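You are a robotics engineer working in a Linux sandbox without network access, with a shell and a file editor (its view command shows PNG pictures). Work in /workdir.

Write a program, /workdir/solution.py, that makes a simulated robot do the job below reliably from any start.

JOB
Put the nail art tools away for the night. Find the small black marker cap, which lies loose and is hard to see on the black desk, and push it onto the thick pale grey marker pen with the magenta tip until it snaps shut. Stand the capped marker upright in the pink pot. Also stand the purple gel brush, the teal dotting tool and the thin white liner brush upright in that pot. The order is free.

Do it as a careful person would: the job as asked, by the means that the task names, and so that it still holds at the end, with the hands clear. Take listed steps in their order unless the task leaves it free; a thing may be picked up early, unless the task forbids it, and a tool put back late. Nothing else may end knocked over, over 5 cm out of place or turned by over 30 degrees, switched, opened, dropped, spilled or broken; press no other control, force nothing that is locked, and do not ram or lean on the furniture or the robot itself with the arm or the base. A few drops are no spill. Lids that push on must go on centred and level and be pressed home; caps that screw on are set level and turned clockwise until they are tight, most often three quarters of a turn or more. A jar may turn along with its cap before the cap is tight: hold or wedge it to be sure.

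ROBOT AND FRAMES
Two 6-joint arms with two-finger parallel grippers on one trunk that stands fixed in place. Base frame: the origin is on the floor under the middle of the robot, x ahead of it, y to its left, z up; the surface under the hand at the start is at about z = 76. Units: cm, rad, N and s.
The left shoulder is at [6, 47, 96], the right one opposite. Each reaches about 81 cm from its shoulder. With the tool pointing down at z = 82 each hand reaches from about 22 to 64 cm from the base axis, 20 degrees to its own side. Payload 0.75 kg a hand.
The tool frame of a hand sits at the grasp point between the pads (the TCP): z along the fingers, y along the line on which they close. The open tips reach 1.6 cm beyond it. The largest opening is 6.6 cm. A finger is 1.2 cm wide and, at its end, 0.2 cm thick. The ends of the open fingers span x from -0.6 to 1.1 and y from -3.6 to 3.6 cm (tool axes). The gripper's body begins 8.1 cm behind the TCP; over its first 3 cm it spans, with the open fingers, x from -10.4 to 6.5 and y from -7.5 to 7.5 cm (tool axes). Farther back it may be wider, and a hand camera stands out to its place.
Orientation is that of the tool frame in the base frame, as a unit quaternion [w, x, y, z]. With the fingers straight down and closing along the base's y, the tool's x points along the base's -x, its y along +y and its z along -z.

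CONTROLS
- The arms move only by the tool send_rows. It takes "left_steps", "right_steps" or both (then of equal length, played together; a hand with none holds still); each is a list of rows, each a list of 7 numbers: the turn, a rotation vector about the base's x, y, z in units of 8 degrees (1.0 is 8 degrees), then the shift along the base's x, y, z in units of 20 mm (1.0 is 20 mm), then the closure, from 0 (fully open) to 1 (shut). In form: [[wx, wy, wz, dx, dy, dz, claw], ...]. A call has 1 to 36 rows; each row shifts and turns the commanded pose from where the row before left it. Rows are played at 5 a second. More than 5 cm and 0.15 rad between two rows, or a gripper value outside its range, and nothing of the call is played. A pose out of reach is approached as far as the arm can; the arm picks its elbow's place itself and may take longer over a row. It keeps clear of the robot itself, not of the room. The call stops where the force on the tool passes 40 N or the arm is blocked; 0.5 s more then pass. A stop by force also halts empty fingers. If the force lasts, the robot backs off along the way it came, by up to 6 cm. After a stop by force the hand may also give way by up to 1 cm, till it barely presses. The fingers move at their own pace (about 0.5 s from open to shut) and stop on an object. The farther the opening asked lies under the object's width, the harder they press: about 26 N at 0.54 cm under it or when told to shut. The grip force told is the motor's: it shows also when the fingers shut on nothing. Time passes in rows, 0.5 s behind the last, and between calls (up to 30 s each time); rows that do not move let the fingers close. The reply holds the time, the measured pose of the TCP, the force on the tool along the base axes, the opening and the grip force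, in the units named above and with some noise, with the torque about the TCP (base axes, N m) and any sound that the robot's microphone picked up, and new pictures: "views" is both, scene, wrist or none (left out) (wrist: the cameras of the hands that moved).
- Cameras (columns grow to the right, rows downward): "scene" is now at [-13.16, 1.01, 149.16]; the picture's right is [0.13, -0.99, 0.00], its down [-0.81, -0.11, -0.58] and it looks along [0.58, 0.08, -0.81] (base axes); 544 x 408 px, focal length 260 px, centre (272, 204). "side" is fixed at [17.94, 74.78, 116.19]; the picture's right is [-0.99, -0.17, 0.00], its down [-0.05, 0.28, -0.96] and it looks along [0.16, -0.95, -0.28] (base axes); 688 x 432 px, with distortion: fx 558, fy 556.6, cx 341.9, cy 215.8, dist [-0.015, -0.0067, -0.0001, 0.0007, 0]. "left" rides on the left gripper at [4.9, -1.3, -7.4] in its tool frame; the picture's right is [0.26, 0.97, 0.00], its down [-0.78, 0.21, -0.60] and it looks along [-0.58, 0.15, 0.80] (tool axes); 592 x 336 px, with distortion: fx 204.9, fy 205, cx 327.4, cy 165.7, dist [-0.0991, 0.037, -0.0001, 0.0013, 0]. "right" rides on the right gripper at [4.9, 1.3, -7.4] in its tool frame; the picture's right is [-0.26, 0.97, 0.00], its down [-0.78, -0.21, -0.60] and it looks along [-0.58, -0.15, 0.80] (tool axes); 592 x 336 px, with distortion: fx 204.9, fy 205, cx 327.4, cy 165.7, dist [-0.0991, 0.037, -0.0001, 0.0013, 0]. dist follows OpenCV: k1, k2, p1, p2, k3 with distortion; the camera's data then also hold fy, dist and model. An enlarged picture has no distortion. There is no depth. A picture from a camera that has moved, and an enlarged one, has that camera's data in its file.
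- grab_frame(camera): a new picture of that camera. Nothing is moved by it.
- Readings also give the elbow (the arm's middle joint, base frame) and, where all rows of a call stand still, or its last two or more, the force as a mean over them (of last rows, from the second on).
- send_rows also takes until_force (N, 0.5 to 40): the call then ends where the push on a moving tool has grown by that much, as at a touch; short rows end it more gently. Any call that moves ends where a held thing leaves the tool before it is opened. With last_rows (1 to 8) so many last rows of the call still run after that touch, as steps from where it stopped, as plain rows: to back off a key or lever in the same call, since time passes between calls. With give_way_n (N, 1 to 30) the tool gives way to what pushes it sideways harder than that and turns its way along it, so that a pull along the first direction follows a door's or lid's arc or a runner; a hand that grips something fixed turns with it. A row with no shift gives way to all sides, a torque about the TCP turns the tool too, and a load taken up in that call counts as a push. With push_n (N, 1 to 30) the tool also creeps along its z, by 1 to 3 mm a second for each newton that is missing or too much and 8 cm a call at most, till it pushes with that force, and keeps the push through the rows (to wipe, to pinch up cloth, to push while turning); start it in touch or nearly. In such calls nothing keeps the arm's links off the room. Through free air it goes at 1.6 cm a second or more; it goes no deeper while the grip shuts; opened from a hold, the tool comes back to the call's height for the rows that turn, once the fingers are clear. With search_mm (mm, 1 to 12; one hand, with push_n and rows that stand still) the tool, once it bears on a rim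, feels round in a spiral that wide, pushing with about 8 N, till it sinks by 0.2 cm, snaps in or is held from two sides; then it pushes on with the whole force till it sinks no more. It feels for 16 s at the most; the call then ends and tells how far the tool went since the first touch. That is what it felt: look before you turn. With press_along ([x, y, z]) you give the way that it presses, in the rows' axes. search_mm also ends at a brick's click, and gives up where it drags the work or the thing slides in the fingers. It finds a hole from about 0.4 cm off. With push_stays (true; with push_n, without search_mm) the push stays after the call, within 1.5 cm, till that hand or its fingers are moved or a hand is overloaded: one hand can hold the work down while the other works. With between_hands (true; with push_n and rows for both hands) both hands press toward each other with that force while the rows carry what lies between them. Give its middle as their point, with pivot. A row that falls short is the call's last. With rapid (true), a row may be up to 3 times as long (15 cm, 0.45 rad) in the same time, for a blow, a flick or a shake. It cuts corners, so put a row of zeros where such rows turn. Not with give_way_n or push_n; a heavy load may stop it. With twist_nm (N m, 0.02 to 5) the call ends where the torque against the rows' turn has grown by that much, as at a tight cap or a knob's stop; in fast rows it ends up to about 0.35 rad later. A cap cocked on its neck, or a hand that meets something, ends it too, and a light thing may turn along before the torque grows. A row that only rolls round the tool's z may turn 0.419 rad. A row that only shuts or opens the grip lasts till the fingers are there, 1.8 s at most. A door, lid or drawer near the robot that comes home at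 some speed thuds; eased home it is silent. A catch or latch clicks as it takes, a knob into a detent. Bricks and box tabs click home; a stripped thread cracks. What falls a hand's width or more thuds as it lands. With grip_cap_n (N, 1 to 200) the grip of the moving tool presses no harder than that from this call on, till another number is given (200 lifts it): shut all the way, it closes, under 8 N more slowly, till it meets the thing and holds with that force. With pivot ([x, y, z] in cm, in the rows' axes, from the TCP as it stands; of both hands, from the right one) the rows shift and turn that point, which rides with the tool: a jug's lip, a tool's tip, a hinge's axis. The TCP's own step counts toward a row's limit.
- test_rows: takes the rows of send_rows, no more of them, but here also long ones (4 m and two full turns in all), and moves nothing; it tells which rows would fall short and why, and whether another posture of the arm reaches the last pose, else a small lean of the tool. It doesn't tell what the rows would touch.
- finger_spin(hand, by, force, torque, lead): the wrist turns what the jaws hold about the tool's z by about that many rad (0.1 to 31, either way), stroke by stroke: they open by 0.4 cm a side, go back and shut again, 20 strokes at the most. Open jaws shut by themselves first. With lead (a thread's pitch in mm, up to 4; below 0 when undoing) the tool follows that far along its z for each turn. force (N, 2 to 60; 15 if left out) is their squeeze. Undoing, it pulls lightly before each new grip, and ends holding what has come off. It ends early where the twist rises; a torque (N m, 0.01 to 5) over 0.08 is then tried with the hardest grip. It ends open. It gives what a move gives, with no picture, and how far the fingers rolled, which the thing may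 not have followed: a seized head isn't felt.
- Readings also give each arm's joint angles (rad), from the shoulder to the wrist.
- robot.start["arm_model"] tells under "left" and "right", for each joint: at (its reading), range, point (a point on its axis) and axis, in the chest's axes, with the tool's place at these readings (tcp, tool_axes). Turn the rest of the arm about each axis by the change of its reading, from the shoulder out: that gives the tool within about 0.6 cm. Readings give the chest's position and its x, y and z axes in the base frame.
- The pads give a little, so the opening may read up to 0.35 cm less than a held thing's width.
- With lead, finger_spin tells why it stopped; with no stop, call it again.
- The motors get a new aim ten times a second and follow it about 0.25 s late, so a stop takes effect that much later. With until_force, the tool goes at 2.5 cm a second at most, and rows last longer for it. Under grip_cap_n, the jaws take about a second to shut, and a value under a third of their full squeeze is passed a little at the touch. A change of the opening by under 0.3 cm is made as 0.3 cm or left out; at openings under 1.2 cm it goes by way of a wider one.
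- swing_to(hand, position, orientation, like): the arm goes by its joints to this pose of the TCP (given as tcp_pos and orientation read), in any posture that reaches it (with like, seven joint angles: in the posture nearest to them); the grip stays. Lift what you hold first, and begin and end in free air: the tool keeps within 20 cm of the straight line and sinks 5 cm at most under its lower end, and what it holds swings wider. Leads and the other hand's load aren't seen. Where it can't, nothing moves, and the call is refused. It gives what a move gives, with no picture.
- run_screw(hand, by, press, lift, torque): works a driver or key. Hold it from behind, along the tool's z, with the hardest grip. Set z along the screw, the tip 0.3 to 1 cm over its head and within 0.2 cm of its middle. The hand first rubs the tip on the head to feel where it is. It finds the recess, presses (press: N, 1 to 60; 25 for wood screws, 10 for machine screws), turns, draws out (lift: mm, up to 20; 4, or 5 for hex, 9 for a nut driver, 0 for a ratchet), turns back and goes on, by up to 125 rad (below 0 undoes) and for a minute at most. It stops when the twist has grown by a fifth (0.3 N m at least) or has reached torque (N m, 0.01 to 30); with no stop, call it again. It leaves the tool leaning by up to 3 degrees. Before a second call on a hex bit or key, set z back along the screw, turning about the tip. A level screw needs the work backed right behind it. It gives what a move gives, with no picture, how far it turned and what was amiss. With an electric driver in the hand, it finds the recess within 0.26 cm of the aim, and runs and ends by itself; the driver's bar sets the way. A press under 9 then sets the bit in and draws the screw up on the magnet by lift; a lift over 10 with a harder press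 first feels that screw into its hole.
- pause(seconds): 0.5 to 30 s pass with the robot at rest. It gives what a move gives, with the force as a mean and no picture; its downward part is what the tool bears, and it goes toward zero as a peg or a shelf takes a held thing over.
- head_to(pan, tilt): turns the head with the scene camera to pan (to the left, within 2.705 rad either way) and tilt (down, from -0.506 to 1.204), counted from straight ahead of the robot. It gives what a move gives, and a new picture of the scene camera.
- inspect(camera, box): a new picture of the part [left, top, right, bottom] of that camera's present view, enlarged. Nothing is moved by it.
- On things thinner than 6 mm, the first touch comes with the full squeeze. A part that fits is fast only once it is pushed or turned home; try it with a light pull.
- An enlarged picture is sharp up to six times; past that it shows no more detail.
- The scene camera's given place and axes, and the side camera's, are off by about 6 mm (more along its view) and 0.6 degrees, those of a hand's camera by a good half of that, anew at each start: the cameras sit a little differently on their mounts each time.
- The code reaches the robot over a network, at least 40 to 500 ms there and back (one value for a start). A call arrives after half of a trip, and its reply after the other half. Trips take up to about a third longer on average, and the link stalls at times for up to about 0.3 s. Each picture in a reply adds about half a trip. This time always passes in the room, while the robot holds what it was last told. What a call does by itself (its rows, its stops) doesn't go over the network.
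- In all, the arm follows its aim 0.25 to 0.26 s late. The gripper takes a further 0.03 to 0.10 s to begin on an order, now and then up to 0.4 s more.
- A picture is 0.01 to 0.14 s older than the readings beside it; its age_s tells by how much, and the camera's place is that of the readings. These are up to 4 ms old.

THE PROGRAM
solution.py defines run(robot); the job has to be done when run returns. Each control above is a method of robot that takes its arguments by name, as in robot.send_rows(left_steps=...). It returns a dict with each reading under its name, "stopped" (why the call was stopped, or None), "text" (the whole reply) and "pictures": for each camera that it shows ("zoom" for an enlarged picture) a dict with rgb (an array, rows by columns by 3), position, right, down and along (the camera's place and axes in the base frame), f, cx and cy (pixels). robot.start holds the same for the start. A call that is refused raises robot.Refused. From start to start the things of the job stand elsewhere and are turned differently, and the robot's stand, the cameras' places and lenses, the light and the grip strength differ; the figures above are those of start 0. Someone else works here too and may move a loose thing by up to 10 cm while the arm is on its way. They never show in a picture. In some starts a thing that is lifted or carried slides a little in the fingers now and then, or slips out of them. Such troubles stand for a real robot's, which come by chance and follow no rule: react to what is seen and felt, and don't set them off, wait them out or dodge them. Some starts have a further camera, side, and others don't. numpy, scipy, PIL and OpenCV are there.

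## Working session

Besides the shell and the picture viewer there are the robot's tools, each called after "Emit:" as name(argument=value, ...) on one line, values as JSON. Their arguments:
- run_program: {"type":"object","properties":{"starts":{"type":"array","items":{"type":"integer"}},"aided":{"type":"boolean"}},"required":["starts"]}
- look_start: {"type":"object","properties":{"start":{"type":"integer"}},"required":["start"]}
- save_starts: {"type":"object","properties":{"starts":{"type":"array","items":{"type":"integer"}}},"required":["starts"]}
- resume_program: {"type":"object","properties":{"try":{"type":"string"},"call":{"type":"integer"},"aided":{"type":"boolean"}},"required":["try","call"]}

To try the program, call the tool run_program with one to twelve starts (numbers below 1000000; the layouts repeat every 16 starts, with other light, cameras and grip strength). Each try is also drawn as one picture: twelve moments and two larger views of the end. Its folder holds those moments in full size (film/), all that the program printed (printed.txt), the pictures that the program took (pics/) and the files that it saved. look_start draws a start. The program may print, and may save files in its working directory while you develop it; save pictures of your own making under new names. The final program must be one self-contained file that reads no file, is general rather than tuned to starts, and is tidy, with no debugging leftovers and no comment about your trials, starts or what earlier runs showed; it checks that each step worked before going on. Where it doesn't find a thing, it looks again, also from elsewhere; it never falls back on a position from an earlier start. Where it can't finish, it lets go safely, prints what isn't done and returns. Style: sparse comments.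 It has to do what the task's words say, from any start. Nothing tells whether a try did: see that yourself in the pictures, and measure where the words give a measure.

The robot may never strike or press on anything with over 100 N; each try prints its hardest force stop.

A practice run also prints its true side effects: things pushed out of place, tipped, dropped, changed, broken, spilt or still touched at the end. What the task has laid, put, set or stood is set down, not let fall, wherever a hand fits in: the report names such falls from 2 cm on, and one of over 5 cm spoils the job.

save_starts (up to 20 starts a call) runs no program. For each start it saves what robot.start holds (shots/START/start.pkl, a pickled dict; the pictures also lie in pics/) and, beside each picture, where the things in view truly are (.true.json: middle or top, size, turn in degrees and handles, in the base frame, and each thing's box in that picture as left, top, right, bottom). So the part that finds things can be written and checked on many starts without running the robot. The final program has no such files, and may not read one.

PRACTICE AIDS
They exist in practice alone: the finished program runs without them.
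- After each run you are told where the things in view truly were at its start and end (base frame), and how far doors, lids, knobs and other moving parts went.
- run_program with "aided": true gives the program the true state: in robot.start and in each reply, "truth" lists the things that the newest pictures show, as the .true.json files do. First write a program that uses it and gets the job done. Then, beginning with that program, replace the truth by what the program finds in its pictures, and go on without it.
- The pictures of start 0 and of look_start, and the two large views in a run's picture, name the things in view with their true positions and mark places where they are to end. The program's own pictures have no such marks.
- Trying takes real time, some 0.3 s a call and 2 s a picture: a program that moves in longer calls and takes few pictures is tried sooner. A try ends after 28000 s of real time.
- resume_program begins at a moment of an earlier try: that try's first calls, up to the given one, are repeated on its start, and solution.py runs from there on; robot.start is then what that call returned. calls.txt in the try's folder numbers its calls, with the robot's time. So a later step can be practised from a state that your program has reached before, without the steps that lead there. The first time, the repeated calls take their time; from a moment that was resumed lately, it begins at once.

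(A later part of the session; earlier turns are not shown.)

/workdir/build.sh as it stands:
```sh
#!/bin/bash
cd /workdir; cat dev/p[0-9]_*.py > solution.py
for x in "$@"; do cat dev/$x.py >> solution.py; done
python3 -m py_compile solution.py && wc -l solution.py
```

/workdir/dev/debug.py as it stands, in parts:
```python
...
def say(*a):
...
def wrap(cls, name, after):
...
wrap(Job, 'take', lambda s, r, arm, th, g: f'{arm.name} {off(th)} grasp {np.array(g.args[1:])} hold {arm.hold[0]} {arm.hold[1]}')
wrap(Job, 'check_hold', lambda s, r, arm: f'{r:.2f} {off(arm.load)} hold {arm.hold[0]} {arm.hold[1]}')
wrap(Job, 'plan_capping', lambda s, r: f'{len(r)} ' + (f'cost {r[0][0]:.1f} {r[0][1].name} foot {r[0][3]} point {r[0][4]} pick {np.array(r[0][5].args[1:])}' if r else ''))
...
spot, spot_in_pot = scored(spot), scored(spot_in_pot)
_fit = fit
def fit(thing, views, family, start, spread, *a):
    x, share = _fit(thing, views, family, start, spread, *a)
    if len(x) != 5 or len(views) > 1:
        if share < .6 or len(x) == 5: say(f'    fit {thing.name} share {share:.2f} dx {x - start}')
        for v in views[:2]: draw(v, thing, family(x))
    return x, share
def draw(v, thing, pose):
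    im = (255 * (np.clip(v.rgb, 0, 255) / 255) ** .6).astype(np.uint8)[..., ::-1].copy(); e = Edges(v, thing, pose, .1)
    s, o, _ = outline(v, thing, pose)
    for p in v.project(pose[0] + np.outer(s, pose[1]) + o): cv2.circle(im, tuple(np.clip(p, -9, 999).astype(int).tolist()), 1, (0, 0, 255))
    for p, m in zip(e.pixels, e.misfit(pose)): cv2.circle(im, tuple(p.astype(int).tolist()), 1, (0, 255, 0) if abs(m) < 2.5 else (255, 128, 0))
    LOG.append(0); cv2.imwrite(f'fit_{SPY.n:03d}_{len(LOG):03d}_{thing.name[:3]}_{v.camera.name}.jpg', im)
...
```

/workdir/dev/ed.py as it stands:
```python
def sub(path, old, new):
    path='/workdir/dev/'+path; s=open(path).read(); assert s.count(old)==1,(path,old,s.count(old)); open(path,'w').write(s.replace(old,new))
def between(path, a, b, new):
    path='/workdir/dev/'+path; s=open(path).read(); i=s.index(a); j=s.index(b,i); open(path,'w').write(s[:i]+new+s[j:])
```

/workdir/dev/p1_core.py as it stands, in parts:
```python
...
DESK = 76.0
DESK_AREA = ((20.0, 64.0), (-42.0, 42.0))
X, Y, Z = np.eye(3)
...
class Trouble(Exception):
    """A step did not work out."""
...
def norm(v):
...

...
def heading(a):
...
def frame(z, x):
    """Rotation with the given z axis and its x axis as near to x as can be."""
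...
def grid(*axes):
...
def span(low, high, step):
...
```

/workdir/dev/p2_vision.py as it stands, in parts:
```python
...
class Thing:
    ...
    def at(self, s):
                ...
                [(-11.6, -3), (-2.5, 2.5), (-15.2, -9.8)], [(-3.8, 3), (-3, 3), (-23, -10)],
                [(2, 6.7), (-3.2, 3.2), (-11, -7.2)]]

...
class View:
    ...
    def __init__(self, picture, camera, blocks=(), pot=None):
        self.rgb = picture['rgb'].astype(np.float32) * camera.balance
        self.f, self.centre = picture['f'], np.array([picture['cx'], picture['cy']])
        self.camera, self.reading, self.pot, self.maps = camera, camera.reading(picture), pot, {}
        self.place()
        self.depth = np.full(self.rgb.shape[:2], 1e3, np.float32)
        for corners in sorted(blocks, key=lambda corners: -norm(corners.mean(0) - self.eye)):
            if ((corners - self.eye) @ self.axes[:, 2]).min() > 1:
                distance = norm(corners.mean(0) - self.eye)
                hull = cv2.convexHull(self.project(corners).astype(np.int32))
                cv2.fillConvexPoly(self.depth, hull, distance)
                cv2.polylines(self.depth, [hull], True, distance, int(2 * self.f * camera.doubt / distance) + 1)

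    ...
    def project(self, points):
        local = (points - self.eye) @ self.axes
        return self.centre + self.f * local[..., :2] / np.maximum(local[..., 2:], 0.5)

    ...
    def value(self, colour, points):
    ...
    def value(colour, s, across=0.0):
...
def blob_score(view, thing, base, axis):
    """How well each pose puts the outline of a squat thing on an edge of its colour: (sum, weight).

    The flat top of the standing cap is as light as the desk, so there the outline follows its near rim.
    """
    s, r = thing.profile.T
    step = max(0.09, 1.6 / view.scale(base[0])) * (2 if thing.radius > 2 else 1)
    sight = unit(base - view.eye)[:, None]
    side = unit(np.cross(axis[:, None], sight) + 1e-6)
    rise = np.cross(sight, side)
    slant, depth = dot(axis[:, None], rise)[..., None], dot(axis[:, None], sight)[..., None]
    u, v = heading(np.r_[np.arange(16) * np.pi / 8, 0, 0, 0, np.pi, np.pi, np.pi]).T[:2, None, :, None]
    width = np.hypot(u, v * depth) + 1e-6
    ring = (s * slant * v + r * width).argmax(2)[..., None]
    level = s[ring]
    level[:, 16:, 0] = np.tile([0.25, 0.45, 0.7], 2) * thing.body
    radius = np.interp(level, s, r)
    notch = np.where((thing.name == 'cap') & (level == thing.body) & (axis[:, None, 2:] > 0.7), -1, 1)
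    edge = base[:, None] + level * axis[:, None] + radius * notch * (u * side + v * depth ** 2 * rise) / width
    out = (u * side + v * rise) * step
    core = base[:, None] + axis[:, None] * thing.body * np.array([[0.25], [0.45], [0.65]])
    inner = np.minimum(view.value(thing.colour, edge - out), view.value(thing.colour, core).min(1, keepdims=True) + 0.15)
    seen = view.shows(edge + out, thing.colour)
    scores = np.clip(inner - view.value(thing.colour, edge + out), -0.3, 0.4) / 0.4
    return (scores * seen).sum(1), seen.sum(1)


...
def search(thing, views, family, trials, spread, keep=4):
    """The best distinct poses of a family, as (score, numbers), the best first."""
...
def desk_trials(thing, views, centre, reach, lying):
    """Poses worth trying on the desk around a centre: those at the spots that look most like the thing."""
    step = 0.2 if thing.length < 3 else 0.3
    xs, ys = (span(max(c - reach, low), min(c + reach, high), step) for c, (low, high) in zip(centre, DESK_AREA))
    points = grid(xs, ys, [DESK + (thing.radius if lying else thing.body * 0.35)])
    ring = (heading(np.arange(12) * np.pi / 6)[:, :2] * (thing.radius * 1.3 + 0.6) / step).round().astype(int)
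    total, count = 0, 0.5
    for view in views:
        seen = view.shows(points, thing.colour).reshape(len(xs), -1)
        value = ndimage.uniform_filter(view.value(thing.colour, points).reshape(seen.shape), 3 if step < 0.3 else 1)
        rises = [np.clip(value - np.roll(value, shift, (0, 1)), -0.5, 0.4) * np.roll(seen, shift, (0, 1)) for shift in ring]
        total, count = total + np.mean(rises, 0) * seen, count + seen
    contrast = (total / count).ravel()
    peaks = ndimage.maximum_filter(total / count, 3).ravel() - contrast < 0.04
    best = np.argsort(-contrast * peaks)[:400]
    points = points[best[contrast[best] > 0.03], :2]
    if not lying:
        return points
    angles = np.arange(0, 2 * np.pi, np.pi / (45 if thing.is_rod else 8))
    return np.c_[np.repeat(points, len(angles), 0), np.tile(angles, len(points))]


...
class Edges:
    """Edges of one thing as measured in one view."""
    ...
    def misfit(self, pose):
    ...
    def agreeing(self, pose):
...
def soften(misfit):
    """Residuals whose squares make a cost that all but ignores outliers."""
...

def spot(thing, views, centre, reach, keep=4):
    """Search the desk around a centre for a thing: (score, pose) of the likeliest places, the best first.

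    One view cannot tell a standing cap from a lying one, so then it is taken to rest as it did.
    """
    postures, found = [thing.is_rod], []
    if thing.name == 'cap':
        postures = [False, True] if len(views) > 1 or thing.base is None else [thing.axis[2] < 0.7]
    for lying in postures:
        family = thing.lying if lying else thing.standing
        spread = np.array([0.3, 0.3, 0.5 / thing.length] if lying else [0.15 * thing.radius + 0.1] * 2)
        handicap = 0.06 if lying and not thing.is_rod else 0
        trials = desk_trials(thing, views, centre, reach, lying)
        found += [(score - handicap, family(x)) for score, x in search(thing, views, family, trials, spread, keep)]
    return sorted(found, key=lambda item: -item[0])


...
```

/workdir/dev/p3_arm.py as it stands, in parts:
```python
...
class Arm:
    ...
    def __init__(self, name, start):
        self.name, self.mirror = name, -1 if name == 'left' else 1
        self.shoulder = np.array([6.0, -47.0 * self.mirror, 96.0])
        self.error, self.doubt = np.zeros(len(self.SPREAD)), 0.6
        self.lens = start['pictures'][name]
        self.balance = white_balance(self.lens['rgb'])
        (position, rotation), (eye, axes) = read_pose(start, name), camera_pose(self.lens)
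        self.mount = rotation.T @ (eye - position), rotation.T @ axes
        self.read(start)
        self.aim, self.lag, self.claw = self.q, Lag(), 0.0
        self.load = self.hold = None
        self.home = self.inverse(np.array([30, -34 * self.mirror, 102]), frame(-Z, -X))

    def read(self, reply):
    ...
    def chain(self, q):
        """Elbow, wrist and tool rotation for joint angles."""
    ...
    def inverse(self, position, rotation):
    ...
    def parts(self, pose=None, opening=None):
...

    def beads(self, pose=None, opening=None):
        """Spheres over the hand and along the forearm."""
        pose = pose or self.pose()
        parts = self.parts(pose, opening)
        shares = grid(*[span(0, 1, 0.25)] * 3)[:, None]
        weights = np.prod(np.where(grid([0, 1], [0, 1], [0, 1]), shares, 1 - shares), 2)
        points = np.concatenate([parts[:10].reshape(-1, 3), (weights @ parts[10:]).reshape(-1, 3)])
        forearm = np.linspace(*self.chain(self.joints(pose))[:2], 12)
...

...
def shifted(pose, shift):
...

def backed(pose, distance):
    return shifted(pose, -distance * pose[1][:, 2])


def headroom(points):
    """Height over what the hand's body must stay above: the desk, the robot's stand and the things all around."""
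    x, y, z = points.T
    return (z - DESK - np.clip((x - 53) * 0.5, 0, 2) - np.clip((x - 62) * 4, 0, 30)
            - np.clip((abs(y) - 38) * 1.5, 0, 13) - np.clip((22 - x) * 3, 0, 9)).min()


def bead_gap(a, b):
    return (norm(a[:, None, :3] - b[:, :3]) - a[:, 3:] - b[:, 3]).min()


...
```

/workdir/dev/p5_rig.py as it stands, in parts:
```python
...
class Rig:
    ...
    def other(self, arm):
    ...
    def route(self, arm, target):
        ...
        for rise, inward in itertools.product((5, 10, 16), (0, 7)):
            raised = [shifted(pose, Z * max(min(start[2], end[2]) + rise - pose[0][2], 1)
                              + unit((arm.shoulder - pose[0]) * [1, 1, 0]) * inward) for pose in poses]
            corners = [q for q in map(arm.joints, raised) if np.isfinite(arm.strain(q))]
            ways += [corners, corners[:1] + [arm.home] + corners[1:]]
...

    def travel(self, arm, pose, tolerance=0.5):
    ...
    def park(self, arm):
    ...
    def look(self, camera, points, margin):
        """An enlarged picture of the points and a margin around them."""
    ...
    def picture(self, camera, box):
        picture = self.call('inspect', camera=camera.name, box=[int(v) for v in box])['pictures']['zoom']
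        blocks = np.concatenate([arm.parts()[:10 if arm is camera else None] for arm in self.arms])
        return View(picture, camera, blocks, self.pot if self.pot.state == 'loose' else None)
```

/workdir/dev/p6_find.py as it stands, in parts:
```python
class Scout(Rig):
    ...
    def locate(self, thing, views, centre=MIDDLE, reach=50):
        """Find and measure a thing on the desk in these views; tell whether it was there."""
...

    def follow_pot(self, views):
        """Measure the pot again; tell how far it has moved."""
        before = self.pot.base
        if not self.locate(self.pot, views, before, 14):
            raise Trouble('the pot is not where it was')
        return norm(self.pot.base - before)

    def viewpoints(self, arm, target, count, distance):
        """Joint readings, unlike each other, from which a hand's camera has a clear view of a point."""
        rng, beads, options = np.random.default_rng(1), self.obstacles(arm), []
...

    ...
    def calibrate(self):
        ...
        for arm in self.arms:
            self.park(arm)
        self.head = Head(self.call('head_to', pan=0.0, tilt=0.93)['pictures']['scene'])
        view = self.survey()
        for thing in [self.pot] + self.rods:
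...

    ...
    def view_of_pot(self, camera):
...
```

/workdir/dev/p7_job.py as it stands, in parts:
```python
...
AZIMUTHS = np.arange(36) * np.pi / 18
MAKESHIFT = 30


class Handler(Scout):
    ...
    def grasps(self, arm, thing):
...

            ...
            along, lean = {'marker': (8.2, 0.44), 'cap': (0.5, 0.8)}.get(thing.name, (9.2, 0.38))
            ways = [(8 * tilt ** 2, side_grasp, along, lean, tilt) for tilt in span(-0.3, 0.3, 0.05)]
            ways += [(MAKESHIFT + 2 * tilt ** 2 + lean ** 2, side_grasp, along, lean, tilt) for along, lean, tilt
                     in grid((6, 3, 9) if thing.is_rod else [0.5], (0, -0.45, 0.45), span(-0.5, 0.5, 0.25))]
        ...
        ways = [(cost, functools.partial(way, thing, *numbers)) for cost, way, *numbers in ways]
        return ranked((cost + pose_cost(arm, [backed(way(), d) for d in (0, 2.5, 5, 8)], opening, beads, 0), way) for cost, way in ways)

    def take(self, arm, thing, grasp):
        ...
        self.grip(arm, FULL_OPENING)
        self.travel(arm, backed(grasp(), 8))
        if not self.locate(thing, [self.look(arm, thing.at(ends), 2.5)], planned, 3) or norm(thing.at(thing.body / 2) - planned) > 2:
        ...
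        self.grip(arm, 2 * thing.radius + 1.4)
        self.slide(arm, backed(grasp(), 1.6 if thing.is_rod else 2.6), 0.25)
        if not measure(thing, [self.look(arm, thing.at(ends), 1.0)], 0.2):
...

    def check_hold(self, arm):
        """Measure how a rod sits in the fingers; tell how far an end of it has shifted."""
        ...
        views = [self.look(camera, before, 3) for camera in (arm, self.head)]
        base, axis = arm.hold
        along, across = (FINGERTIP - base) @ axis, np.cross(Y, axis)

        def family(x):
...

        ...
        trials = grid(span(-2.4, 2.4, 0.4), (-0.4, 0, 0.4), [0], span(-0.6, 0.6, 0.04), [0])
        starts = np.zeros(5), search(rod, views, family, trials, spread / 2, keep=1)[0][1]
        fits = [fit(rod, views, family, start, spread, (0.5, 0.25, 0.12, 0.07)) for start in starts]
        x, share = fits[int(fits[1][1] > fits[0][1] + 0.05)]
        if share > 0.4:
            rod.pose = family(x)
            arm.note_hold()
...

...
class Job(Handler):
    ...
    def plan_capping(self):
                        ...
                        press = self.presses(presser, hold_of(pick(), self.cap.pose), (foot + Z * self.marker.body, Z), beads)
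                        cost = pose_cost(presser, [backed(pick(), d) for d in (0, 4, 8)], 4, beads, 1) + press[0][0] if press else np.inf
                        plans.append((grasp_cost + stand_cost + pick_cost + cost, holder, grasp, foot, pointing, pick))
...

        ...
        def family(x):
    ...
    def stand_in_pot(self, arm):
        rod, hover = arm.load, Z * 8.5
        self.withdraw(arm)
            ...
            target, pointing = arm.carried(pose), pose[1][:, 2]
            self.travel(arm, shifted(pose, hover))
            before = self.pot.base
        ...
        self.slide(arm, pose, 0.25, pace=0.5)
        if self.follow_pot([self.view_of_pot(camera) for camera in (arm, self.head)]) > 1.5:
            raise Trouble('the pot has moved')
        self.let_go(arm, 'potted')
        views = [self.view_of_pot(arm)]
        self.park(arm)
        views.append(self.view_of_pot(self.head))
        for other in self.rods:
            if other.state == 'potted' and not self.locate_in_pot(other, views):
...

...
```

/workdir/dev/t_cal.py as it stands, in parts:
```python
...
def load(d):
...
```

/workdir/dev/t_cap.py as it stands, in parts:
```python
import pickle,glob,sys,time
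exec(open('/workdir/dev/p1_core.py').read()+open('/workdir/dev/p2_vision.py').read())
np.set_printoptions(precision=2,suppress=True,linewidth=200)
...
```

```bash
cd /workdir && python3 - <<'E'
import sys; sys.path.insert(0,'dev')
from ed import *
p='p2_vision.py'
sub(p,"[(2, 6.7), (-3.2, 3.2), (-11, -7.2)]]","[(2, 6.7), (-3.2, 3.2), (-11, -9)], [(2, 6.7), (-3.2, 3.2), (-9, -7.2)]]")
sub(p,"self.f, self.centre = picture['f'], np.array([picture['cx'], picture['cy']])","self.f, self.centre, self.drift = picture['f'], np.array([picture['cx'], picture['cy']]), np.zeros(2)")
sub(p,"return self.centre + self.f * local[..., :2] / np.maximum(local[..., 2:], 0.5)","return self.centre + self.f * (local[..., :2] / np.maximum(local[..., 2:], 0.5) + self.drift)")
between(p,"def fit(","def spot(",'''def fit(thing, views, family, start, spread, reaches=(0.25, 0.12, 0.07), drifting=()):
    """Refine a pose of a family on the edges in the views: its numbers, and the share of edges that agree.

    The aim of the drifting views is corrected along with it.
    """
    def numbers(z):
        for view, drift in zip(drifting, z[len(start):].reshape(-1, 2)):
            view.drift = 0.005 * drift
        return start + z[:len(start)] * spread

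    z = np.zeros(len(start) + 2 * len(drifting))
    for reach in reaches:
        pose = family(numbers(z))
        edges = [Edges(view, thing, pose, reach) for view in views]

        def residuals(z):
            pose = family(numbers(z))
            return np.concatenate([soften(e.misfit(pose) * min(1, 0.1 / reach)) for e in edges] + [z])

        z = least_squares(residuals, z, max_nfev=20).x
    x = numbers(z)
    return x, sum(e.agreeing(family(x)) for e in edges) / (sum(e.expected for e in edges) + 3)


''')
p='p3_arm.py'
sub(p,"        self.home = self.inverse(np.array([30, -34 * self.mirror, 102]), frame(-Z, -X))","        inward = heading(1.15 * self.mirror)\n        self.home = self.inverse(np.array([31, -33 * self.mirror, 101]), frame(0.25 * inward - Z, -inward))")
sub(p,'''    def beads(self, pose=None, opening=None):''','''    def forearm(self):
        """The corners of a box around the forearm."""
        elbow, wrist, _ = self.chain(self.q + self.error[:6])
        return elbow + grid((-3.5, 3.5), (-3.5, 3.5), (-3, self.FORE + 3)) @ frame(wrist - elbow, Z).T

    def beads(self, pose=None, opening=None):''')
between(p,"def headroom(","def bead_gap",'''def headroom(points):
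    """Least distance from the desk, the things along its back and sides, and the robot's stand."""
    x, y, z = points.T
    floor = DESK + np.clip((x - 53) * 0.5, 0, 2) + np.clip((x - 62) * 4, 0, 30) + np.clip((abs(y) - 38) * 1.5, 0, 13)
    return np.minimum(z - floor, np.maximum(x - STAND_EDGE, z - STAND_TOP)).min()


''')
sub('p1_core.py',"DESK_AREA =","STAND_EDGE, STAND_TOP = 18.3, 84.5\nDESK_AREA =")
p='p5_rig.py'
sub(p,"blocks = np.concatenate([arm.parts()[:10 if arm is camera else None] for arm in self.arms])","blocks = np.concatenate([arm.parts()[:10] if arm is camera else [*arm.parts(), arm.forearm()] for arm in self.arms])")
p='p6_find.py'
between(p,"    def follow_pot(","    def viewpoints(",'''    def follow_pot(self, views):
        """Measure the pot again, in wider pictures if it has left these; tell how far it has moved."""
        before = self.pot.base
        if not (self.locate(self.pot, views, before, 2)
                or self.locate(self.pot, [self.look(view.camera, before, 17) for view in views], before, 14)):
            raise Trouble('the pot is not where it was')
        return norm(self.pot.base - before)

''')
p='p7_job.py'
sub(p,'''            ways = [(8 * tilt ** 2, side_grasp, along, lean, tilt) for tilt in span(-0.3, 0.3, 0.05)]
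''','''            ways = [(8 * tilt ** 2 + 4 * less, side_grasp, along, lean - less, tilt)
                    for less, tilt in grid((0, 0.08, 0.16), span(-0.3, 0.3, 0.05))]
''')
sub(p,"[backed(way(), d) for d in (0, 2.5, 5, 8)], opening, beads, 0)","[raised(way(), d) for d in (0, 2.5, 5, 8)], opening, beads, 0)")
sub(p,"self.travel(arm, backed(grasp(), 8))","self.travel(arm, raised(grasp(), 8))")
sub(p,"backed(grasp(), 1.6 if thing.is_rod else 2.6)","raised(grasp(), 1.6 if thing.is_rod else 2.6)")
sub(p,"[backed(pick(), d) for d in (0, 4, 8)]","[raised(pick(), d) for d in (0, 4, 8)]")
between(p,"    def check_hold(","        base, axis = arm.hold\n",'''    def onlookers(self, arm, points):
        """Pictures of what a hand is doing, from the other hand and the head."""
        return [self.look(camera, points, 3.5) for camera in (self.other(arm), self.head)]

    def check_hold(self, arm, onlookers=None):
        """Measure how a rod sits in the fingers; tell how far an end of it has shifted."""
        rod, (position, rotation), ends = arm.load, arm.pose(), np.array([0, arm.load.length])
        before = rod.at(ends)
        onlookers = onlookers or self.onlookers(arm, before)
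        views = [self.look(arm, before, 2.5)] + onlookers
''')
between(p,"        starts = np.zeros(5), search(","        if share > 0.4:\n            rod.pose",'''        slid = search(rod, views, family, trials, spread / 2, keep=1)[0][1]
        refine = functools.partial(fit, rod, views, family, spread=spread, reaches=(0.5, 0.25, 0.12, 0.07), drifting=onlookers)
        rival = refine(slid)[1]
        x, share = refine(np.zeros(5))
        if rival > share + 0.05:
            x, share = refine(slid)
''')
sub(p,'''            before = self.pot.base
            if max(self.follow_pot([self.view_of_pot(camera) for camera in (arm, self.head)]), self.check_hold(arm)) < 0.9:
''','''            before, views = self.pot.base, self.onlookers(arm, [self.pot.base, rod.at(rod.length)])
            if max(self.check_hold(arm, views), self.follow_pot(views)) < 0.9:
''')
sub(p,"if self.follow_pot([self.view_of_pot(camera) for camera in (arm, self.head)]) > 1.5:","if self.follow_pot([self.view_of_pot(self.other(arm))]) > 1.5:")
sub(p,'''        views = [self.view_of_pot(arm)]
        self.park(arm)
        views.append(self.view_of_pot(self.head))
''','''        self.park(arm)
        views = [self.view_of_pot(camera) for camera in (*self.arms, self.head)]
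''')
import re
s=open('dev/p7_job.py').read()
s=re.sub(r"shifted\(([a-z_.]+(?:\(\))?), Z \* ([0-9.]+|rise|max\(0.05 - tip_height\(pose, arm.opening\), 0\))\)",r"raised(\1, \2)",s)
s=s.replace("rod, hover = arm.load, Z * 8.5","rod = arm.load").replace("shifted(pose, hover)","raised(pose, HOVER)").replace("raised(pose, 8.5)","raised(pose, HOVER)").replace("MAKESHIFT = 30\n","MAKESHIFT = 30\nHOVER = 8.5\n")
open('dev/p7_job.py','w').write(s)
sub('p3_arm.py',"def backed(",'''def raised(pose, height):
    return shifted(pose, Z * height)


def backed(''')
sub('p5_rig.py',"raised = [shifted","lifted = [shifted"); sub('p5_rig.py',"map(arm.joints, raised)","map(arm.joints, lifted)")
d='debug.py'
sub(d,"wrap(Job, 'check_hold', lambda s, r, arm:","wrap(Job, 'check_hold', lambda s, r, arm, *a:")
between(d,"def fit(","def draw",'''def fit(thing, views, family, start, spread, *a, **k):
    x, share = _fit(thing, views, family, start, spread, *a, **k)
    if len(x) != 5 or len(views) > 1:
        if share < .6 or len(x) == 5: say(f'    fit {thing.name} share {share:.2f} x {x if len(x) == 5 else x - start}', *[(v.drift * 1e3).round() for v in k.get('drifting', ())])
        if len(x) != 5 or not np.any(start):
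            for v in views[:3]: draw(v, thing, family(x))
    return x, share
''')
E
grep -n "shifted" dev/p7_job.py | cut -c1-170; ./build.sh debug && time timeout 500 python3 dev/mock.py 0 0 && cut -c1-200 /tmp/mock0/dev.txt | grep -v "settle\|push" | tail -n +19 | head -100
```

```text
94:        """Measure how a rod sits in the fingers; tell how far an end of it has shifted."""
195:        return ranked((pose_cost(arm, [shifted(pose, seat[1] * d) for d in (0, 5)], 2.4, beads), pointing) for pose, pointing in poses)
241:        self.slide(arm, shifted(home, axis * 0.9), pace=0.4)
274:        self.travel(presser, shifted(tool_pose(presser.hold, seat, pointing), marker.axis * 5))
275:        self.slide(presser, shifted(tool_pose(presser.hold, seat, pointing), marker.axis * 2.6), 0.2)
277:        self.slide(presser, shifted(home, marker.axis * 2.1), 0.1)
281:            self.slide(presser, shifted(home, marker.axis * 0.6), 0.15)
1609 solution.py
Setback: the pot is not where it was.
Setback: the pot is not where it was.
Setback: the pot is not where it was.
Setback: the pot is not where it was.
Setback: the pot is not where it was.
Setback: the pot is not where it was.
Setback: the pot is not where it was.
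Setback: the pot is not where it was.
Setback: the pot is not where it was.
Setback: the pot is not where it was.
Setback: the pot is not where it was.
Setback: the pot is not where it was.
Setback: the pot is not where it was.
Setback: the pot is not where it was.
Setback: the pot is not where it was.
Setback: the pot is not where it was.
Setback: the pot is not where it was.
Setback: the pot is not where it was.
Not done: stand the gel brush in the pot, stand the dotting tool in the pot, stand the liner brush in the pot.
0 FAIL 933 []
[45-45] t104 c6 plan_capping 56 cost 3.7 left foot [34.  0. 76.] point [-0.17 -0.98  0.  ] pick [0.  0.4]
[50-50] t113 c0 locate True [0.94 0.78] marker [38.73  4.9  76.58] ax [-1.  0.  0.] d [-0.37 -0.1  -0.02] tilt 90
[54-55] t120 c0 grip left 0 -> 0.96
[46-56] t122 c0 take left marker [38.78  4.51 80.24] ax [-1.  0.  0.] d [-0.45 -0.11 -0.04] tilt 90 grasp [8.2  0.44 0.  ] hold [-6.89  0.    4.9 ] [ 0.9   0.   -0.43]
    fit marker share 0.97 x [-0.09 -0.08  0.01 -0.    0.  ] [ 0. -0.] [-2. -0.]
    fit marker share 0.97 x [-0.08 -0.07  0.01 -0.    0.  ] [ 0. -0.] [-2. -0.]
[59-62] t128 c0 check_hold 0.11 marker [34.44 -0.03 84.92] ax [-0.01 -0.01  1.  ] d [-0.47 -0.21 -0.08] tilt 1 hold [-6.94 -0.01  4.98] [ 0.91  0.   -0.42]
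    fit marker share 0.97 x [-0.01 -0.01  0.   -0.   -0.  ] [0. 0.] [-2. -1.]
    fit marker share 0.97 x [-0.   -0.01  0.   -0.   -0.  ] [0. 0.] [-2. -1.]
[64-67] t131 c0 check_hold 0.01 marker [33.82  0.06 81.82] ax [-0.   -0.01  1.  ] d [-0.47 -0.21 -0.08] tilt 0 hold [-6.94 -0.    4.99] [ 0.91  0.   -0.42]
[71-71] t137 c0 locate True [0.74 0.74] cap [44.61 -8.01 77.1 ] ax [0. 0. 1.] d [-0.39 -0.01  0.  ] tilt 0
[75-76] t144 c0 grip right 0 -> 1.02
[67-77] t145 c0 take right cap [44.55 -8.21 80.86] ax [0.   0.01 1.  ] d [-0.43 -0.02  0.  ] tilt 1 grasp [0.  0.4] hold [0.45 0.   1.75] [-0.38 -0.   -0.92]
[79-80] t151 c0 sight_seat [0.01 0.21 0.05] cap [33.86 -0.   89.63] ax [-0.   -0.01  1.  ] d [-0.45 -0.02  0.  ] tilt 1
  SOUND 97 heard: snap
[87-98] t170 c0 press True r dp [0.24 0.22 0.13] dr 0.005 F [0 0 0] w 1.02
[98-100] t175 c0 let_go right on
[100-102] t175 c0 neck_shows False
[104-104] t180 c0 slots left 161 cost 1.9 point [ 0.81  0.   -0.58] axis [0.18 0.   0.98]
    fit marker share 0.93 x [-0.    0.03  0.   -0.    0.  ] [ 2. -3.] [0. 0.]
    fit marker share 0.93 x [ 0.01  0.04 -0.   -0.    0.  ] [ 2. -3.] [0. 0.]
[109-110] t191 c0 check_hold 0.05 marker [53.83  2.41 91.21] ax [ 0.17 -0.01  0.98] d [-0.35 -0.13  0.16] tilt 10 hold [-6.95 -0.03  4.94] [ 0.91  0.   -0.42]
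[110-110] t191 c0 locate False [] pot
[112-112] t191 c0 locate True [0.84 0.36] pot [51.94  1.92 79.75] ax [0. 0. 1.] d [-0.66 -0.28  0.  ] tilt 0
[120-120] t200 c0 locate False [] pot
[121-121] t200 c0 locate True [0.94 0.54] pot [51.91  1.87 79.75] ax [0. 0. 1.] d [-0.69 -0.33  0.  ] tilt 0
[121-123] t204 c0 let_go left potted
[127-127] t209 c0 locate_in_pot True [0.93 0.69] marker [54.24  1.94 82.7 ] ax [ 0.22 -0.02  0.98] d [-0.44 -0.06  0.28] tilt 14 butt [1.01 0.19] lean 12
[130-130] t212 c0 locate True [0.96 0.88] pot [51.91  2.18 79.75] ax [0. 0. 1.] d [-0.69 -0.02  0.  ] tilt 0
[130-130] t212 c1 slots left 104 cost 2.6 point [ 0.22 -0.92 -0.31] axis [-0.16 -0.13  0.98]
[130-130] t212 c0 slots right 84 cost 2.8 point [ 0.22  0.92 -0.31] axis [-0.16  0.13  0.98]
[134-134] t217 c0 locate True [0.93 0.69] gel brush [30.46 12.9  76.4 ] ax [-1.  0.  0.] d [-0.44 -0.1   0.  ] tilt 90
[140-141] t225 c0 grip left 0 -> 0.6000000000000001
[130-142] t227 c0 take left gel brush [30.18 13.18 80.  ] ax [-1.   -0.01  0.  ] d [-0.51 -0.1  -0.  ] tilt 90 grasp [ 9.2   0.22 -0.05] hold [-8.62 -0.    3.41] [ 0.97  0.   -0.22]
[142-142] t227 c1 slots left 107 cost 2.5 point [ 0.22 -0.92 -0.32] axis [-0.16 -0.13  0.98]
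    fit gel brush share 0.91 x [-0.18 -0.02  0.05 -0.    0.  ] [ 1. -1.] [-1.  1.]
    fit gel brush share 0.96 x [-0.06 -0.14 -0.   -0.    0.01] [ 3. -4.] [-2.  3.]
[146-147] t233 c0 check_hold 0.17 gel brush [50.32  0.63 92.14] ax [-0.16 -0.13  0.98] d [-0.42 -0.26 -0.01] tilt 12 hold [-8.66 -0.06  3.53] [ 0.98  0.01 -0.22]
[147-147] t233 c0 locate False [0.64 0.64] pot
[149-149] t233 c0 locate False [0.58 0.41] pot
    fit gel brush share 0.91 x [-0.11  0.11  0.06  0.   -0.  ] [ 1. -1.] [-1.  1.]
    fit gel brush share 0.96 x [-0.03 -0.03  0.06  0.   -0.  ] [ 3. -2.] [-3.  2.]
[149-152] t233 c0 check_hold 0.08 gel brush [50.27  0.59 92.1 ] ax [-0.16 -0.13  0.98] d [-0.46 -0.3  -0.05] tilt 12 hold [-8.67  0.01  3.58] [ 0.98  0.01 -0.22]
[157-159] t249 c0 let_go left loose
[149-159] t249 c1 put_down left
[162-162] t253 c0 locate True [0.96 0.88] pot [51.91  2.18 79.75] ax [0. 0. 1.] d [-0.69 -0.02  0.  ] tilt 0
[162-162] t253 c0 slots left 162 cost 2.1 point [ 0.24 -0.89 -0.39] axis [-0.2  -0.07  0.98]
[162-162] t253 c0 slots right 132 cost 2.2 point [ 0.24  0.89 -0.39] axis [-0.2   0.07  0.98]
[166-166] t259 c0 locate True [0.93 0.7 ] gel brush [37.18  3.84 76.4 ] ax [-1.  0.  0.] d [-0.44 -0.1   0.  ] tilt 90
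[172-173] t268 c0 grip left 0 -> 0.6000000000000001
[162-174] t270 c0 take left gel brush [36.98  4.04 79.96] ax [-1.    0.01 -0.  ] d [-0.55 -0.11 -0.  ] tilt 90 grasp [9.2  0.38 0.  ] hold [-8.17 -0.    4.77] [ 0.93  0.   -0.37]
[174-174] t270 c0 slots left 162 cost 2.1 point [ 0.24 -0.89 -0.39] axis [-0.2  -0.07  0.98]
    fit gel brush share 0.91 x [-0.15 -0.08  0.02 -0.    0.  ] [ 2. -3.] [-2.  2.]
    fit gel brush share 0.96 x [-0.09 -0.13  0.05 -0.    0.  ] [ 2. -4.] [-2.  2.]
[177-178] t275 c0 check_hold 0.18 gel brush [49.95  1.06 92.41] ax [-0.22 -0.07  0.97] d [-0.48 -0.25 -0.  ] tilt 13 hold [-8.23  0.03  4.9 ] [ 0.93  0.   -0.37]
[178-178] t275 c0 locate False [0.64 0.64] pot
[180-180] t275 c0 locate False [0.58 0.43] pot
    fit gel brush share 0.93 x [-0.03  0.    0.06 -0.   -0.  ] [ 1. -3.] [-2.  1.]
    fit gel brush share 0.96 x [-0.03 -0.03  0.04  0.   -0.  ] [ 2. -3.] [-3.  1.]
[180-183] t275 c0 check_hold 0.06 gel brush [49.91  1.03 92.37] ax [-0.22 -0.07  0.97] d [-0.51 -0.28 -0.05] tilt 13 hold [-8.25  0.08  4.93] [ 0.93  0.   -0.37]
[187-189] t288 c0 let_go left loose
[180-189] t288 c1 put_down left
[192-192] t293 c0 locate True [0.96 0.88] pot [51.91  2.18 79.75] ax [0. 0. 1.] d [-0.69 -0.02  0.  ] tilt 0
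[192-192] t293 c0 locate True [0.94 0.69] gel brush [37.1   0.39 76.4 ] ax [-1.  0.  0.] d [-0.48  0.01  0.  ] tilt 90
[192-192] t293 c0 slots left 162 cost 2.1 point [ 0.24 -0.89 -0.4 ] axis [-0.2  -0.07  0.98]
[192-192] t293 c0 slots right 133 cost 2.3 point [ 0.24  0.89 -0.4 ] axis [-0.2   0.07  0.98]
[196-196] t300 c0 locate True [0.93 0.92] gel brush [37.14  0.26 76.4 ] ax [-1.  0.  0.] d [-0.44 -0.11  0.  ] tilt 90
[207-208] t313 c0 grip left 0 -> 0.6000000000000001
[192-209] t315 c0 take left gel brush [37.    0.01 79.96] ax [-1.    0.01  0.  ] d [-0.55 -0.11 -0.  ] tilt 90 grasp [9.2  0.38 0.05] hold [-8.05  0.    4.85] [ 0.93 -0.   -0.37]
[209-209] t315 c0 slots left 162 cost 2.2 point [ 0.24 -0.88 -0.4 ] axis [-0.2  -0.07  0.98]
    fit gel brush share 0.96 x [-0.12 -0.16  0.08 -0.    0.  ] [ 2. -2.] [-3.  1.]
    fit gel brush share 0.96 x [-0.1  -0.15  0.05 -0.    0.  ] [ 2. -3.] [-2.  2.]
[212-213] t320 c0 check_hold 0.20 gel brush [49.73  1.63 91.75] ax [-0.21 -0.09  0.97] d [-0.47 -0.27 -0.02] tilt 13 hold [-8.1   0.02  4.99] [ 0.93  0.   -0.37]
[213-213] t320 c0 locate False [0.64 0.64] pot
[215-215] t320 c0 locate False [0.59 0.35] pot
    fit gel brush share 0.96 x [-0.02 -0.01  0.05 -0.    0.  ] [ 2. -2.] [-3.  1.]
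    fit gel brush share 0.96 x [-0.05 -0.05  0.04  0.    0.  ] [ 3. -1.] [-3.  1.]
[215-218] t320 c0 check_hold 0.08 gel brush [49.71  1.58 91.69] ax [-0.21 -0.09  0.97] d [-0.5  -0.31 -0.08] tilt 13 hold [-8.12  0.06  5.05] [ 0.93  0.   -0.37]
[221-223] t333 c0 let_go left loose
[215-223] t333 c1 put_down left
[226-226] t338 c0 locate True [0.96 0.88] pot [51.91  2.18 79.75] ax [0. 0. 1.] d [-0.69 -0.02  0.  ] tilt 0
[226-226] t338 c1 slots left 103 cost 2.6 point [ 0.22 -0.92 -0.31] axis [-0.16 -0.13  0.98]
[226-226] t338 c0 slots right 84 cost 2.8 point [ 0.22  0.92 -0.31] axis [-0.16  0.13  0.98]
[230-230] t343 c0 locate True [0.93 0.79] dotting tool [30.26 -9.01 76.4 ] ax [-1.  0.  0.] d [-0.44 -0.01  0.  ] tilt 90
[235-236] t351 c0 grip right 0 -> 0.6000000000000001
[226-237] t352 c0 take right dotting tool [30.27 -8.9  80.22] ax [-1.   -0.01  0.  ] d [-0.53 -0.04 -0.  ] tilt 90 grasp [9.2  0.22 0.  ] hold [-8.65  0.    3.37] [ 0.98  0.   -0.22]
[237-237] t352 c0 slots right 88 cost 2.7 point [ 0.22  0.92 -0.31] axis [-0.16  0.13  0.98]
    fit dotting tool share 0.96 x [-0.06 -0.12  0.   -0.   -0.01] [-3. -3.] [1. 3.]
    fit dotting tool share 0.96 x [-0.04 -0.1   0.01 -0.   -0.01] [-3. -4.] [1. 3.]
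[241-242] t358 c0 check_hold 0.13 dotting tool [50.2   3.59 92.41] ax [-0.16  0.14  0.98] d [-0.43  0.06  0.03] tilt 12 hold [-8.67  0.09  3.45] [ 0.98 -0.01 -0.22]
[242-242] t358 c0 locate False [0.64 0.64] pot
[244-244] t358 c0 locate False [0.62 0.34] pot
    fit dotting tool share 0.96 x [-0.05 -0.06 -0.12  0.    0.  ] [-2. -1.] [2. 1.]
    fit dotting tool share 0.96 x [-0.02 -0.03 -0.06  0.    0.  ] [-3. -3.] [1. 2.]
[244-247] t358 c0 check_hold 0.07 dotting tool [50.15  3.62 92.37] ax [-0.16  0.14  0.98] d [-0.48  0.09 -0.01] tilt 12 hold [-8.69  0.03  3.49] [ 0.98 -0.01 -0.22]
[249-251] t371 c0 let_go right loose
[244-251] t371 c1 put_down right
[254-254] t375 c0 locate True [0.96 0.88] pot [51.91  2.18 79.75] ax [0. 0. 1.] d [-0.69 -0.02  0.  ] tilt 0
[254-254] t375 c0 slots left 162 cost 2.1 point [ 0.24 -0.89 -0.4 ] axis [-0.2  -0.07  0.98]
[254-254] t375 c0 slots right 133 cost 2.3 point [ 0.24  0.89 -0.4 ] axis [-0.2   0.07  0.98]
real	1m27.226s
user	1m29.631s
sys	0m0.735s
```

```bash
cd /workdir && python3 - <<'E'
import sys; sys.path.insert(0,'dev')
from ed import *
p='p2_vision.py'
sub(p,'''    core = base[:, None] + axis[:, None] * thing.body * np.array([[0.25], [0.45], [0.65]])
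    inner = np.minimum(view.value(thing.colour, edge - out), view.value(thing.colour, core).min(1, keepdims=True) + 0.15)
''','''    inner = view.value(thing.colour, edge - out)
    if thing.name == 'cap':
        core = base[:, None] + axis[:, None] * thing.body * np.array([[0.25], [0.45], [0.65]])
        inner = np.minimum(inner, view.value(thing.colour, core).min(1, keepdims=True) + 0.15)
''')
sub(p,'''    xs, ys = (span(max(c - reach, low), min(c + reach, high), step) for c, (low, high) in zip(centre, DESK_AREA))
''','''    around = thing.radius * 1.3 + 0.6
    xs, ys = (span(max(c - reach, low) - around, min(c + reach, high) + around, step) for c, (low, high) in zip(centre, DESK_AREA))
''')
sub(p,"* (thing.radius * 1.3 + 0.6) / step)","* around / step)")
sub(p,'''    contrast = (total / count).ravel()
    peaks = ndimage.maximum_filter(total / count, 3).ravel() - contrast < 0.04
    best = np.argsort(-contrast * peaks)[:400]
''','''    rim = ring.max()
    contrast = np.pad((total / count)[rim:-rim, rim:-rim], rim)
    contrast = (contrast * (ndimage.maximum_filter(contrast, 3) - contrast < 0.04)).ravel()
    best = np.argsort(-contrast)[:400]
''')
E
./build.sh debug && (timeout 550 python3 dev/mock.py 0 0 11 14 > /tmp/a.txt & timeout 550 python3 dev/mock.py 0 2 7 8 > /tmp/b.txt; wait; cat /tmp/a.txt /tmp/b.txt | uniq -c); cut -c1-200 /tmp/mock0/dev.txt | grep "slots\|in_pot\|calls"
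```

```text
1613 solution.py
      1 The marker is capped and all four tools stand in the pot.
      1 0 OK 327 ['hit gel brush']
      1 Setback: the pot is not where it was.
      1 The marker is capped and all four tools stand in the pot.
      1 11 OK 426 ['hit gel brush']
      1 The marker is capped and all four tools stand in the pot.
      1 14 OK 345 ['hit pot']
      1 Setback: the pot is not where it was.
      1 The marker is capped and all four tools stand in the pot.
      1 2 OK 391 []
      1 The marker is capped and all four tools stand in the pot.
      1 7 OK 336 ['hit gel brush', 'liner brush hit marker', 'hit liner brush']
      1 Setback: the pot is not where it was.
      1 The marker is capped and all four tools stand in the pot.
      1 8 OK 380 ['hit gel brush', 'hit dotting tool']
[45-45] t104 c0 slots left 162 cost 2.2 point [ 0.81  0.   -0.58] axis [ 0.18 -0.    0.98]
[45-45] t104 c0 slots right 130 cost 2.3 point [ 0.76  0.28 -0.58] axis [0.17 0.06 0.98]
[101-101] t177 c0 slots left 161 cost 1.9 point [ 0.81  0.   -0.58] axis [0.18 0.   0.98]
[117-117] t202 c0 locate_in_pot True [0.93 0.58] marker [54.27  2.24 82.72] ax [0.21 0.01 0.98] d [-0.44 -0.07  0.28] tilt 13 butt [1.07 0.31] lean 12
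[120-120] t205 c1 slots left 104 cost 2.6 point [ 0.22 -0.92 -0.31] axis [-0.16 -0.13  0.98]
[120-120] t205 c0 slots right 84 cost 2.8 point [ 0.22  0.92 -0.31] axis [-0.16  0.13  0.98]
[133-133] t221 c1 slots left 103 cost 2.6 point [ 0.22 -0.92 -0.32] axis [-0.16 -0.13  0.98]
[151-151] t244 c0 locate_in_pot True [0.94 0.6 ] marker [54.28  2.26 82.71] ax [0.21 0.01 0.98] d [-0.44 -0.05  0.27] tilt 13 butt [1.05 0.34] lean 12
[151-151] t244 c0 locate_in_pot True [0.88 0.87] gel brush [50.11  0.67 83.5 ] ax [-0.2  -0.2   0.96] d [-0.52  0.12 -0.08] tilt 14 butt [-0.38  0.21] lean 17
[153-153] t245 c1 slots left 103 cost 5.2 point [ 0.97 -0.05 -0.25] axis [0.04 0.21 0.98]
[153-153] t245 c0 slots right 84 cost 6.8 point [ 0.95 -0.11 -0.28] axis [ 0.04 -0.21  0.98]
[164-164] t262 c1 slots left 103 cost 5.0 point [ 0.97 -0.05 -0.24] axis [0.04 0.21 0.98]
[181-181] t286 c0 locate_in_pot True [0.77 0.45] marker [54.24  2.22 82.74] ax [ 0.18 -0.    0.98] d [-0.48 -0.09  0.31] tilt 13 butt [1.17 0.36] lean 11
[181-181] t286 c0 locate_in_pot True [0.91 0.57] gel brush [49.94  0.56 83.58] ax [-0.18 -0.17  0.97] d [-0.69  0.02 -0.  ] tilt 14 butt [-0.73 -0.11] lean 14
[181-181] t286 c0 locate_in_pot True [0.68 0.68] dotting tool [52.44  4.55 83.69] ax [0.09 0.25 0.96] d [-0.64 -0.21 -0.07] tilt 13 butt [-0.12  0.85] lean 16
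[183-183] t288 c0 slots left 162 cost 5.5 point [ 0.9  -0.07 -0.43] axis [ 0.04 -0.21  0.98]
[194-194] t303 c0 slots left 162 cost 5.4 point [ 0.9  -0.07 -0.43] axis [ 0.04 -0.21  0.98]
[210-210] t326 c0 locate_in_pot True [0.7  0.45] marker [54.35  2.27 82.78] ax [ 0.16 -0.01  0.99] d [-0.36 -0.04  0.34] tilt 13 butt [1.46 0.42] lean 9
[210-210] t326 c0 locate_in_pot True [0.82 0.46] gel brush [50.02  0.67 83.55] ax [-0.19 -0.18  0.96] d [-0.61  0.12 -0.04] tilt 14 butt [-0.57  0.09] lean 15
[210-210] t326 c0 locate_in_pot True [0.68 0.53] dotting tool [52.64  4.68 83.77] ax [0.02 0.22 0.97] d [-0.43 -0.09  0.01] tilt 13 butt [0.58 1.18] lean 13
[210-210] t326 c0 locate_in_pot True [0.72 0.52] liner brush [52.44 -0.38 83.77] ax [ 0.04 -0.25  0.97] d [-0.56  0.01  0.01] tilt 15 butt [ 0.22 -0.46] lean 14
calls 211 time 327.39999999999276 cpu 42.324064084
```

```bash
cd /workdir && for n in 11 2 8; do grep -B4 -A1 "follow_pot\|locate False.*pot" /tmp/mock$n/dev.txt | cut -c1-170 | tail -8; echo; done; grep "slots\|cost" /tmp/mock14/dev.txt | cut -c1-150; ls /tmp/mock2 | grep -n pot_ | tr '\n' ' '
```

```text
[121-121] t204 c0 locate True [0.89 0.89] pot [ 42.12 -11.92  79.75] ax [0. 0. 1.] d [-0.28 -0.02  0.  ] tilt 0
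[122-126] t208 c0 settle tol 0.25 l dp [ 0.15  0.09 -0.08] dr 0.008 F [0 0 0]
[127-134] t217 c0 settle tol 0.25 l dp [-0.04  0.02 -0.12] dr 0.001 F [0 0 0]
[135-136] t220 c0 settle tol 0.25 l dp [-0.03  0.17 -0.12] dr 0.006 F [0 0 4]
[137-137] t220 c0 locate False [0.55 0.55] pot
[138-138] t220 c0 locate False [0.56 0.31] pot
    fit marker share 0.95 x [-0.03 -0.02  0.01  0.   -0.  ] [ 3. -0.] [0. 0.]

[121-121] t197 c0 locate True [0.69 0.69] pot [53.27 -6.61 79.75] ax [0. 0. 1.] d [ 0.07 -0.11  0.  ] tilt 0
[122-122] t198 c0 settle tol 0.25 l dp [0.09 0.05 0.19] dr 0.006 F [0 0 0]
[123-124] t202 c0 settle tol 0.25 l dp [0.02 0.02 0.21] dr 0.000 F [0 0 0]
[125-125] t204 c0 settle tol 0.25 l dp [-0.02  0.08  0.07] dr 0.004 F [0 0 0]
[126-126] t204 c0 locate False [0.06 0.06] pot
[127-127] t204 c0 locate False [0.18 0.06] pot
    fit marker share 0.94 x [-0.05 -0.04  0.01  0.   -0.  ] [ 4. -2.] [0. 0.]

[117-117] t187 c0 locate True [0.93 0.93] pot [53.39 -3.91 79.75] ax [0. 0. 1.] d [-0.31 -0.41  0.  ] tilt 0
[118-118] t188 c0 settle tol 0.25 l dp [-0.18  0.03  0.03] dr 0.003 F [0 0 0]
[119-121] t192 c0 settle tol 0.25 l dp [-0.07  0.07  0.09] dr 0.004 F [0 0 0]
[122-123] t196 c0 settle tol 0.25 l dp [-0.04  0.13  0.09] dr 0.007 F [0 0 0]
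[124-124] t196 c0 locate False [0.65 0.43] pot
[125-125] t196 c0 locate False [0.42 0.29] pot
    fit marker share 0.95 x [-0.04 -0.03  0.01 -0.   -0.  ] [ 4. -0.] [-2.  2.]

[45-45] t102 c0 slots left 95 cost 3.1 point [ 0.22 -0.85 -0.47] axis [ 0.18 -0.    0.98]
[45-45] t102 c4 plan_capping 14 cost 4.6 left foot [38. -4. 76.] point [-0.17 -0.98  0.  ] pick [1.75 0.25]
[102-102] t175 c0 slots left 97 cost 2.6 point [ 0.76 -0.35 -0.54] axis [0.17 0.06 0.98]
[132-132] t213 c0 slots left 75 cost 2.9 point [ 0.23 -0.92 -0.32] axis [-0.2  -0.07  0.98]
[132-132] t213 c1 slots right 186 cost 2.3 point [ 0.93 -0.09 -0.36] axis [ 0.04 -0.21  0.98]
[150-150] t235 c1 slots right 186 cost 2.3 point [ 0.93 -0.09 -0.35] axis [ 0.04 -0.21  0.98]
[171-171] t261 c1 slots right 186 cost 3.4 point [ 0.91  0.26 -0.32] axis [-0.04  0.21  0.98]
[183-183] t276 c1 slots right 201 cost 3.3 point [ 0.91  0.26 -0.33] axis [-0.04  0.21  0.98]
[202-202] t301 c0 slots left 97 cost 4.0 point [ 0.85 -0.42 -0.3 ] axis [-0.16 -0.13  0.98]
[202-202] t301 c1 slots right 212 cost 3.9 point [ 0.85 -0.42 -0.3 ] axis [-0.16 -0.13  0.98]
[215-215] t318 c0 slots left 97 cost 3.9 point [ 0.86 -0.43 -0.29] axis [-0.16 -0.13  0.98]
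3:fit_004_001_pot_scene.jpg 8:fit_036_006_pot_scene.jpg 25:fit_121_023_pot_right.jpg 26:fit_121_024_pot_scene.jpg 30:fit_139_028_pot_scene.jpg 36:fit_158_034_pot_left.jpg 37:fit_158_035_pot_scene.jpg 38:fit_165_036_pot_left.jpg 42:fit_173_040_pot_scene.jpg 48:fit_189_046_pot_right.jpg 49:fit_189_047_pot_scene.jpg 50:fit_193_048_pot_right.jpg 57:fit_201_055_pot_scene.jpg 63:fit_216_061_pot_left.jpg 64:fit_216_062_pot_scene.jpg 65:fit_222_063_pot_left.jpg 75:fit_230_073_pot_scene.jpg 81:fit_247_079_pot_right.jpg 82:fit_247_080_pot_scene.jpg 83:fit_252_081_pot_right.jpg 
```

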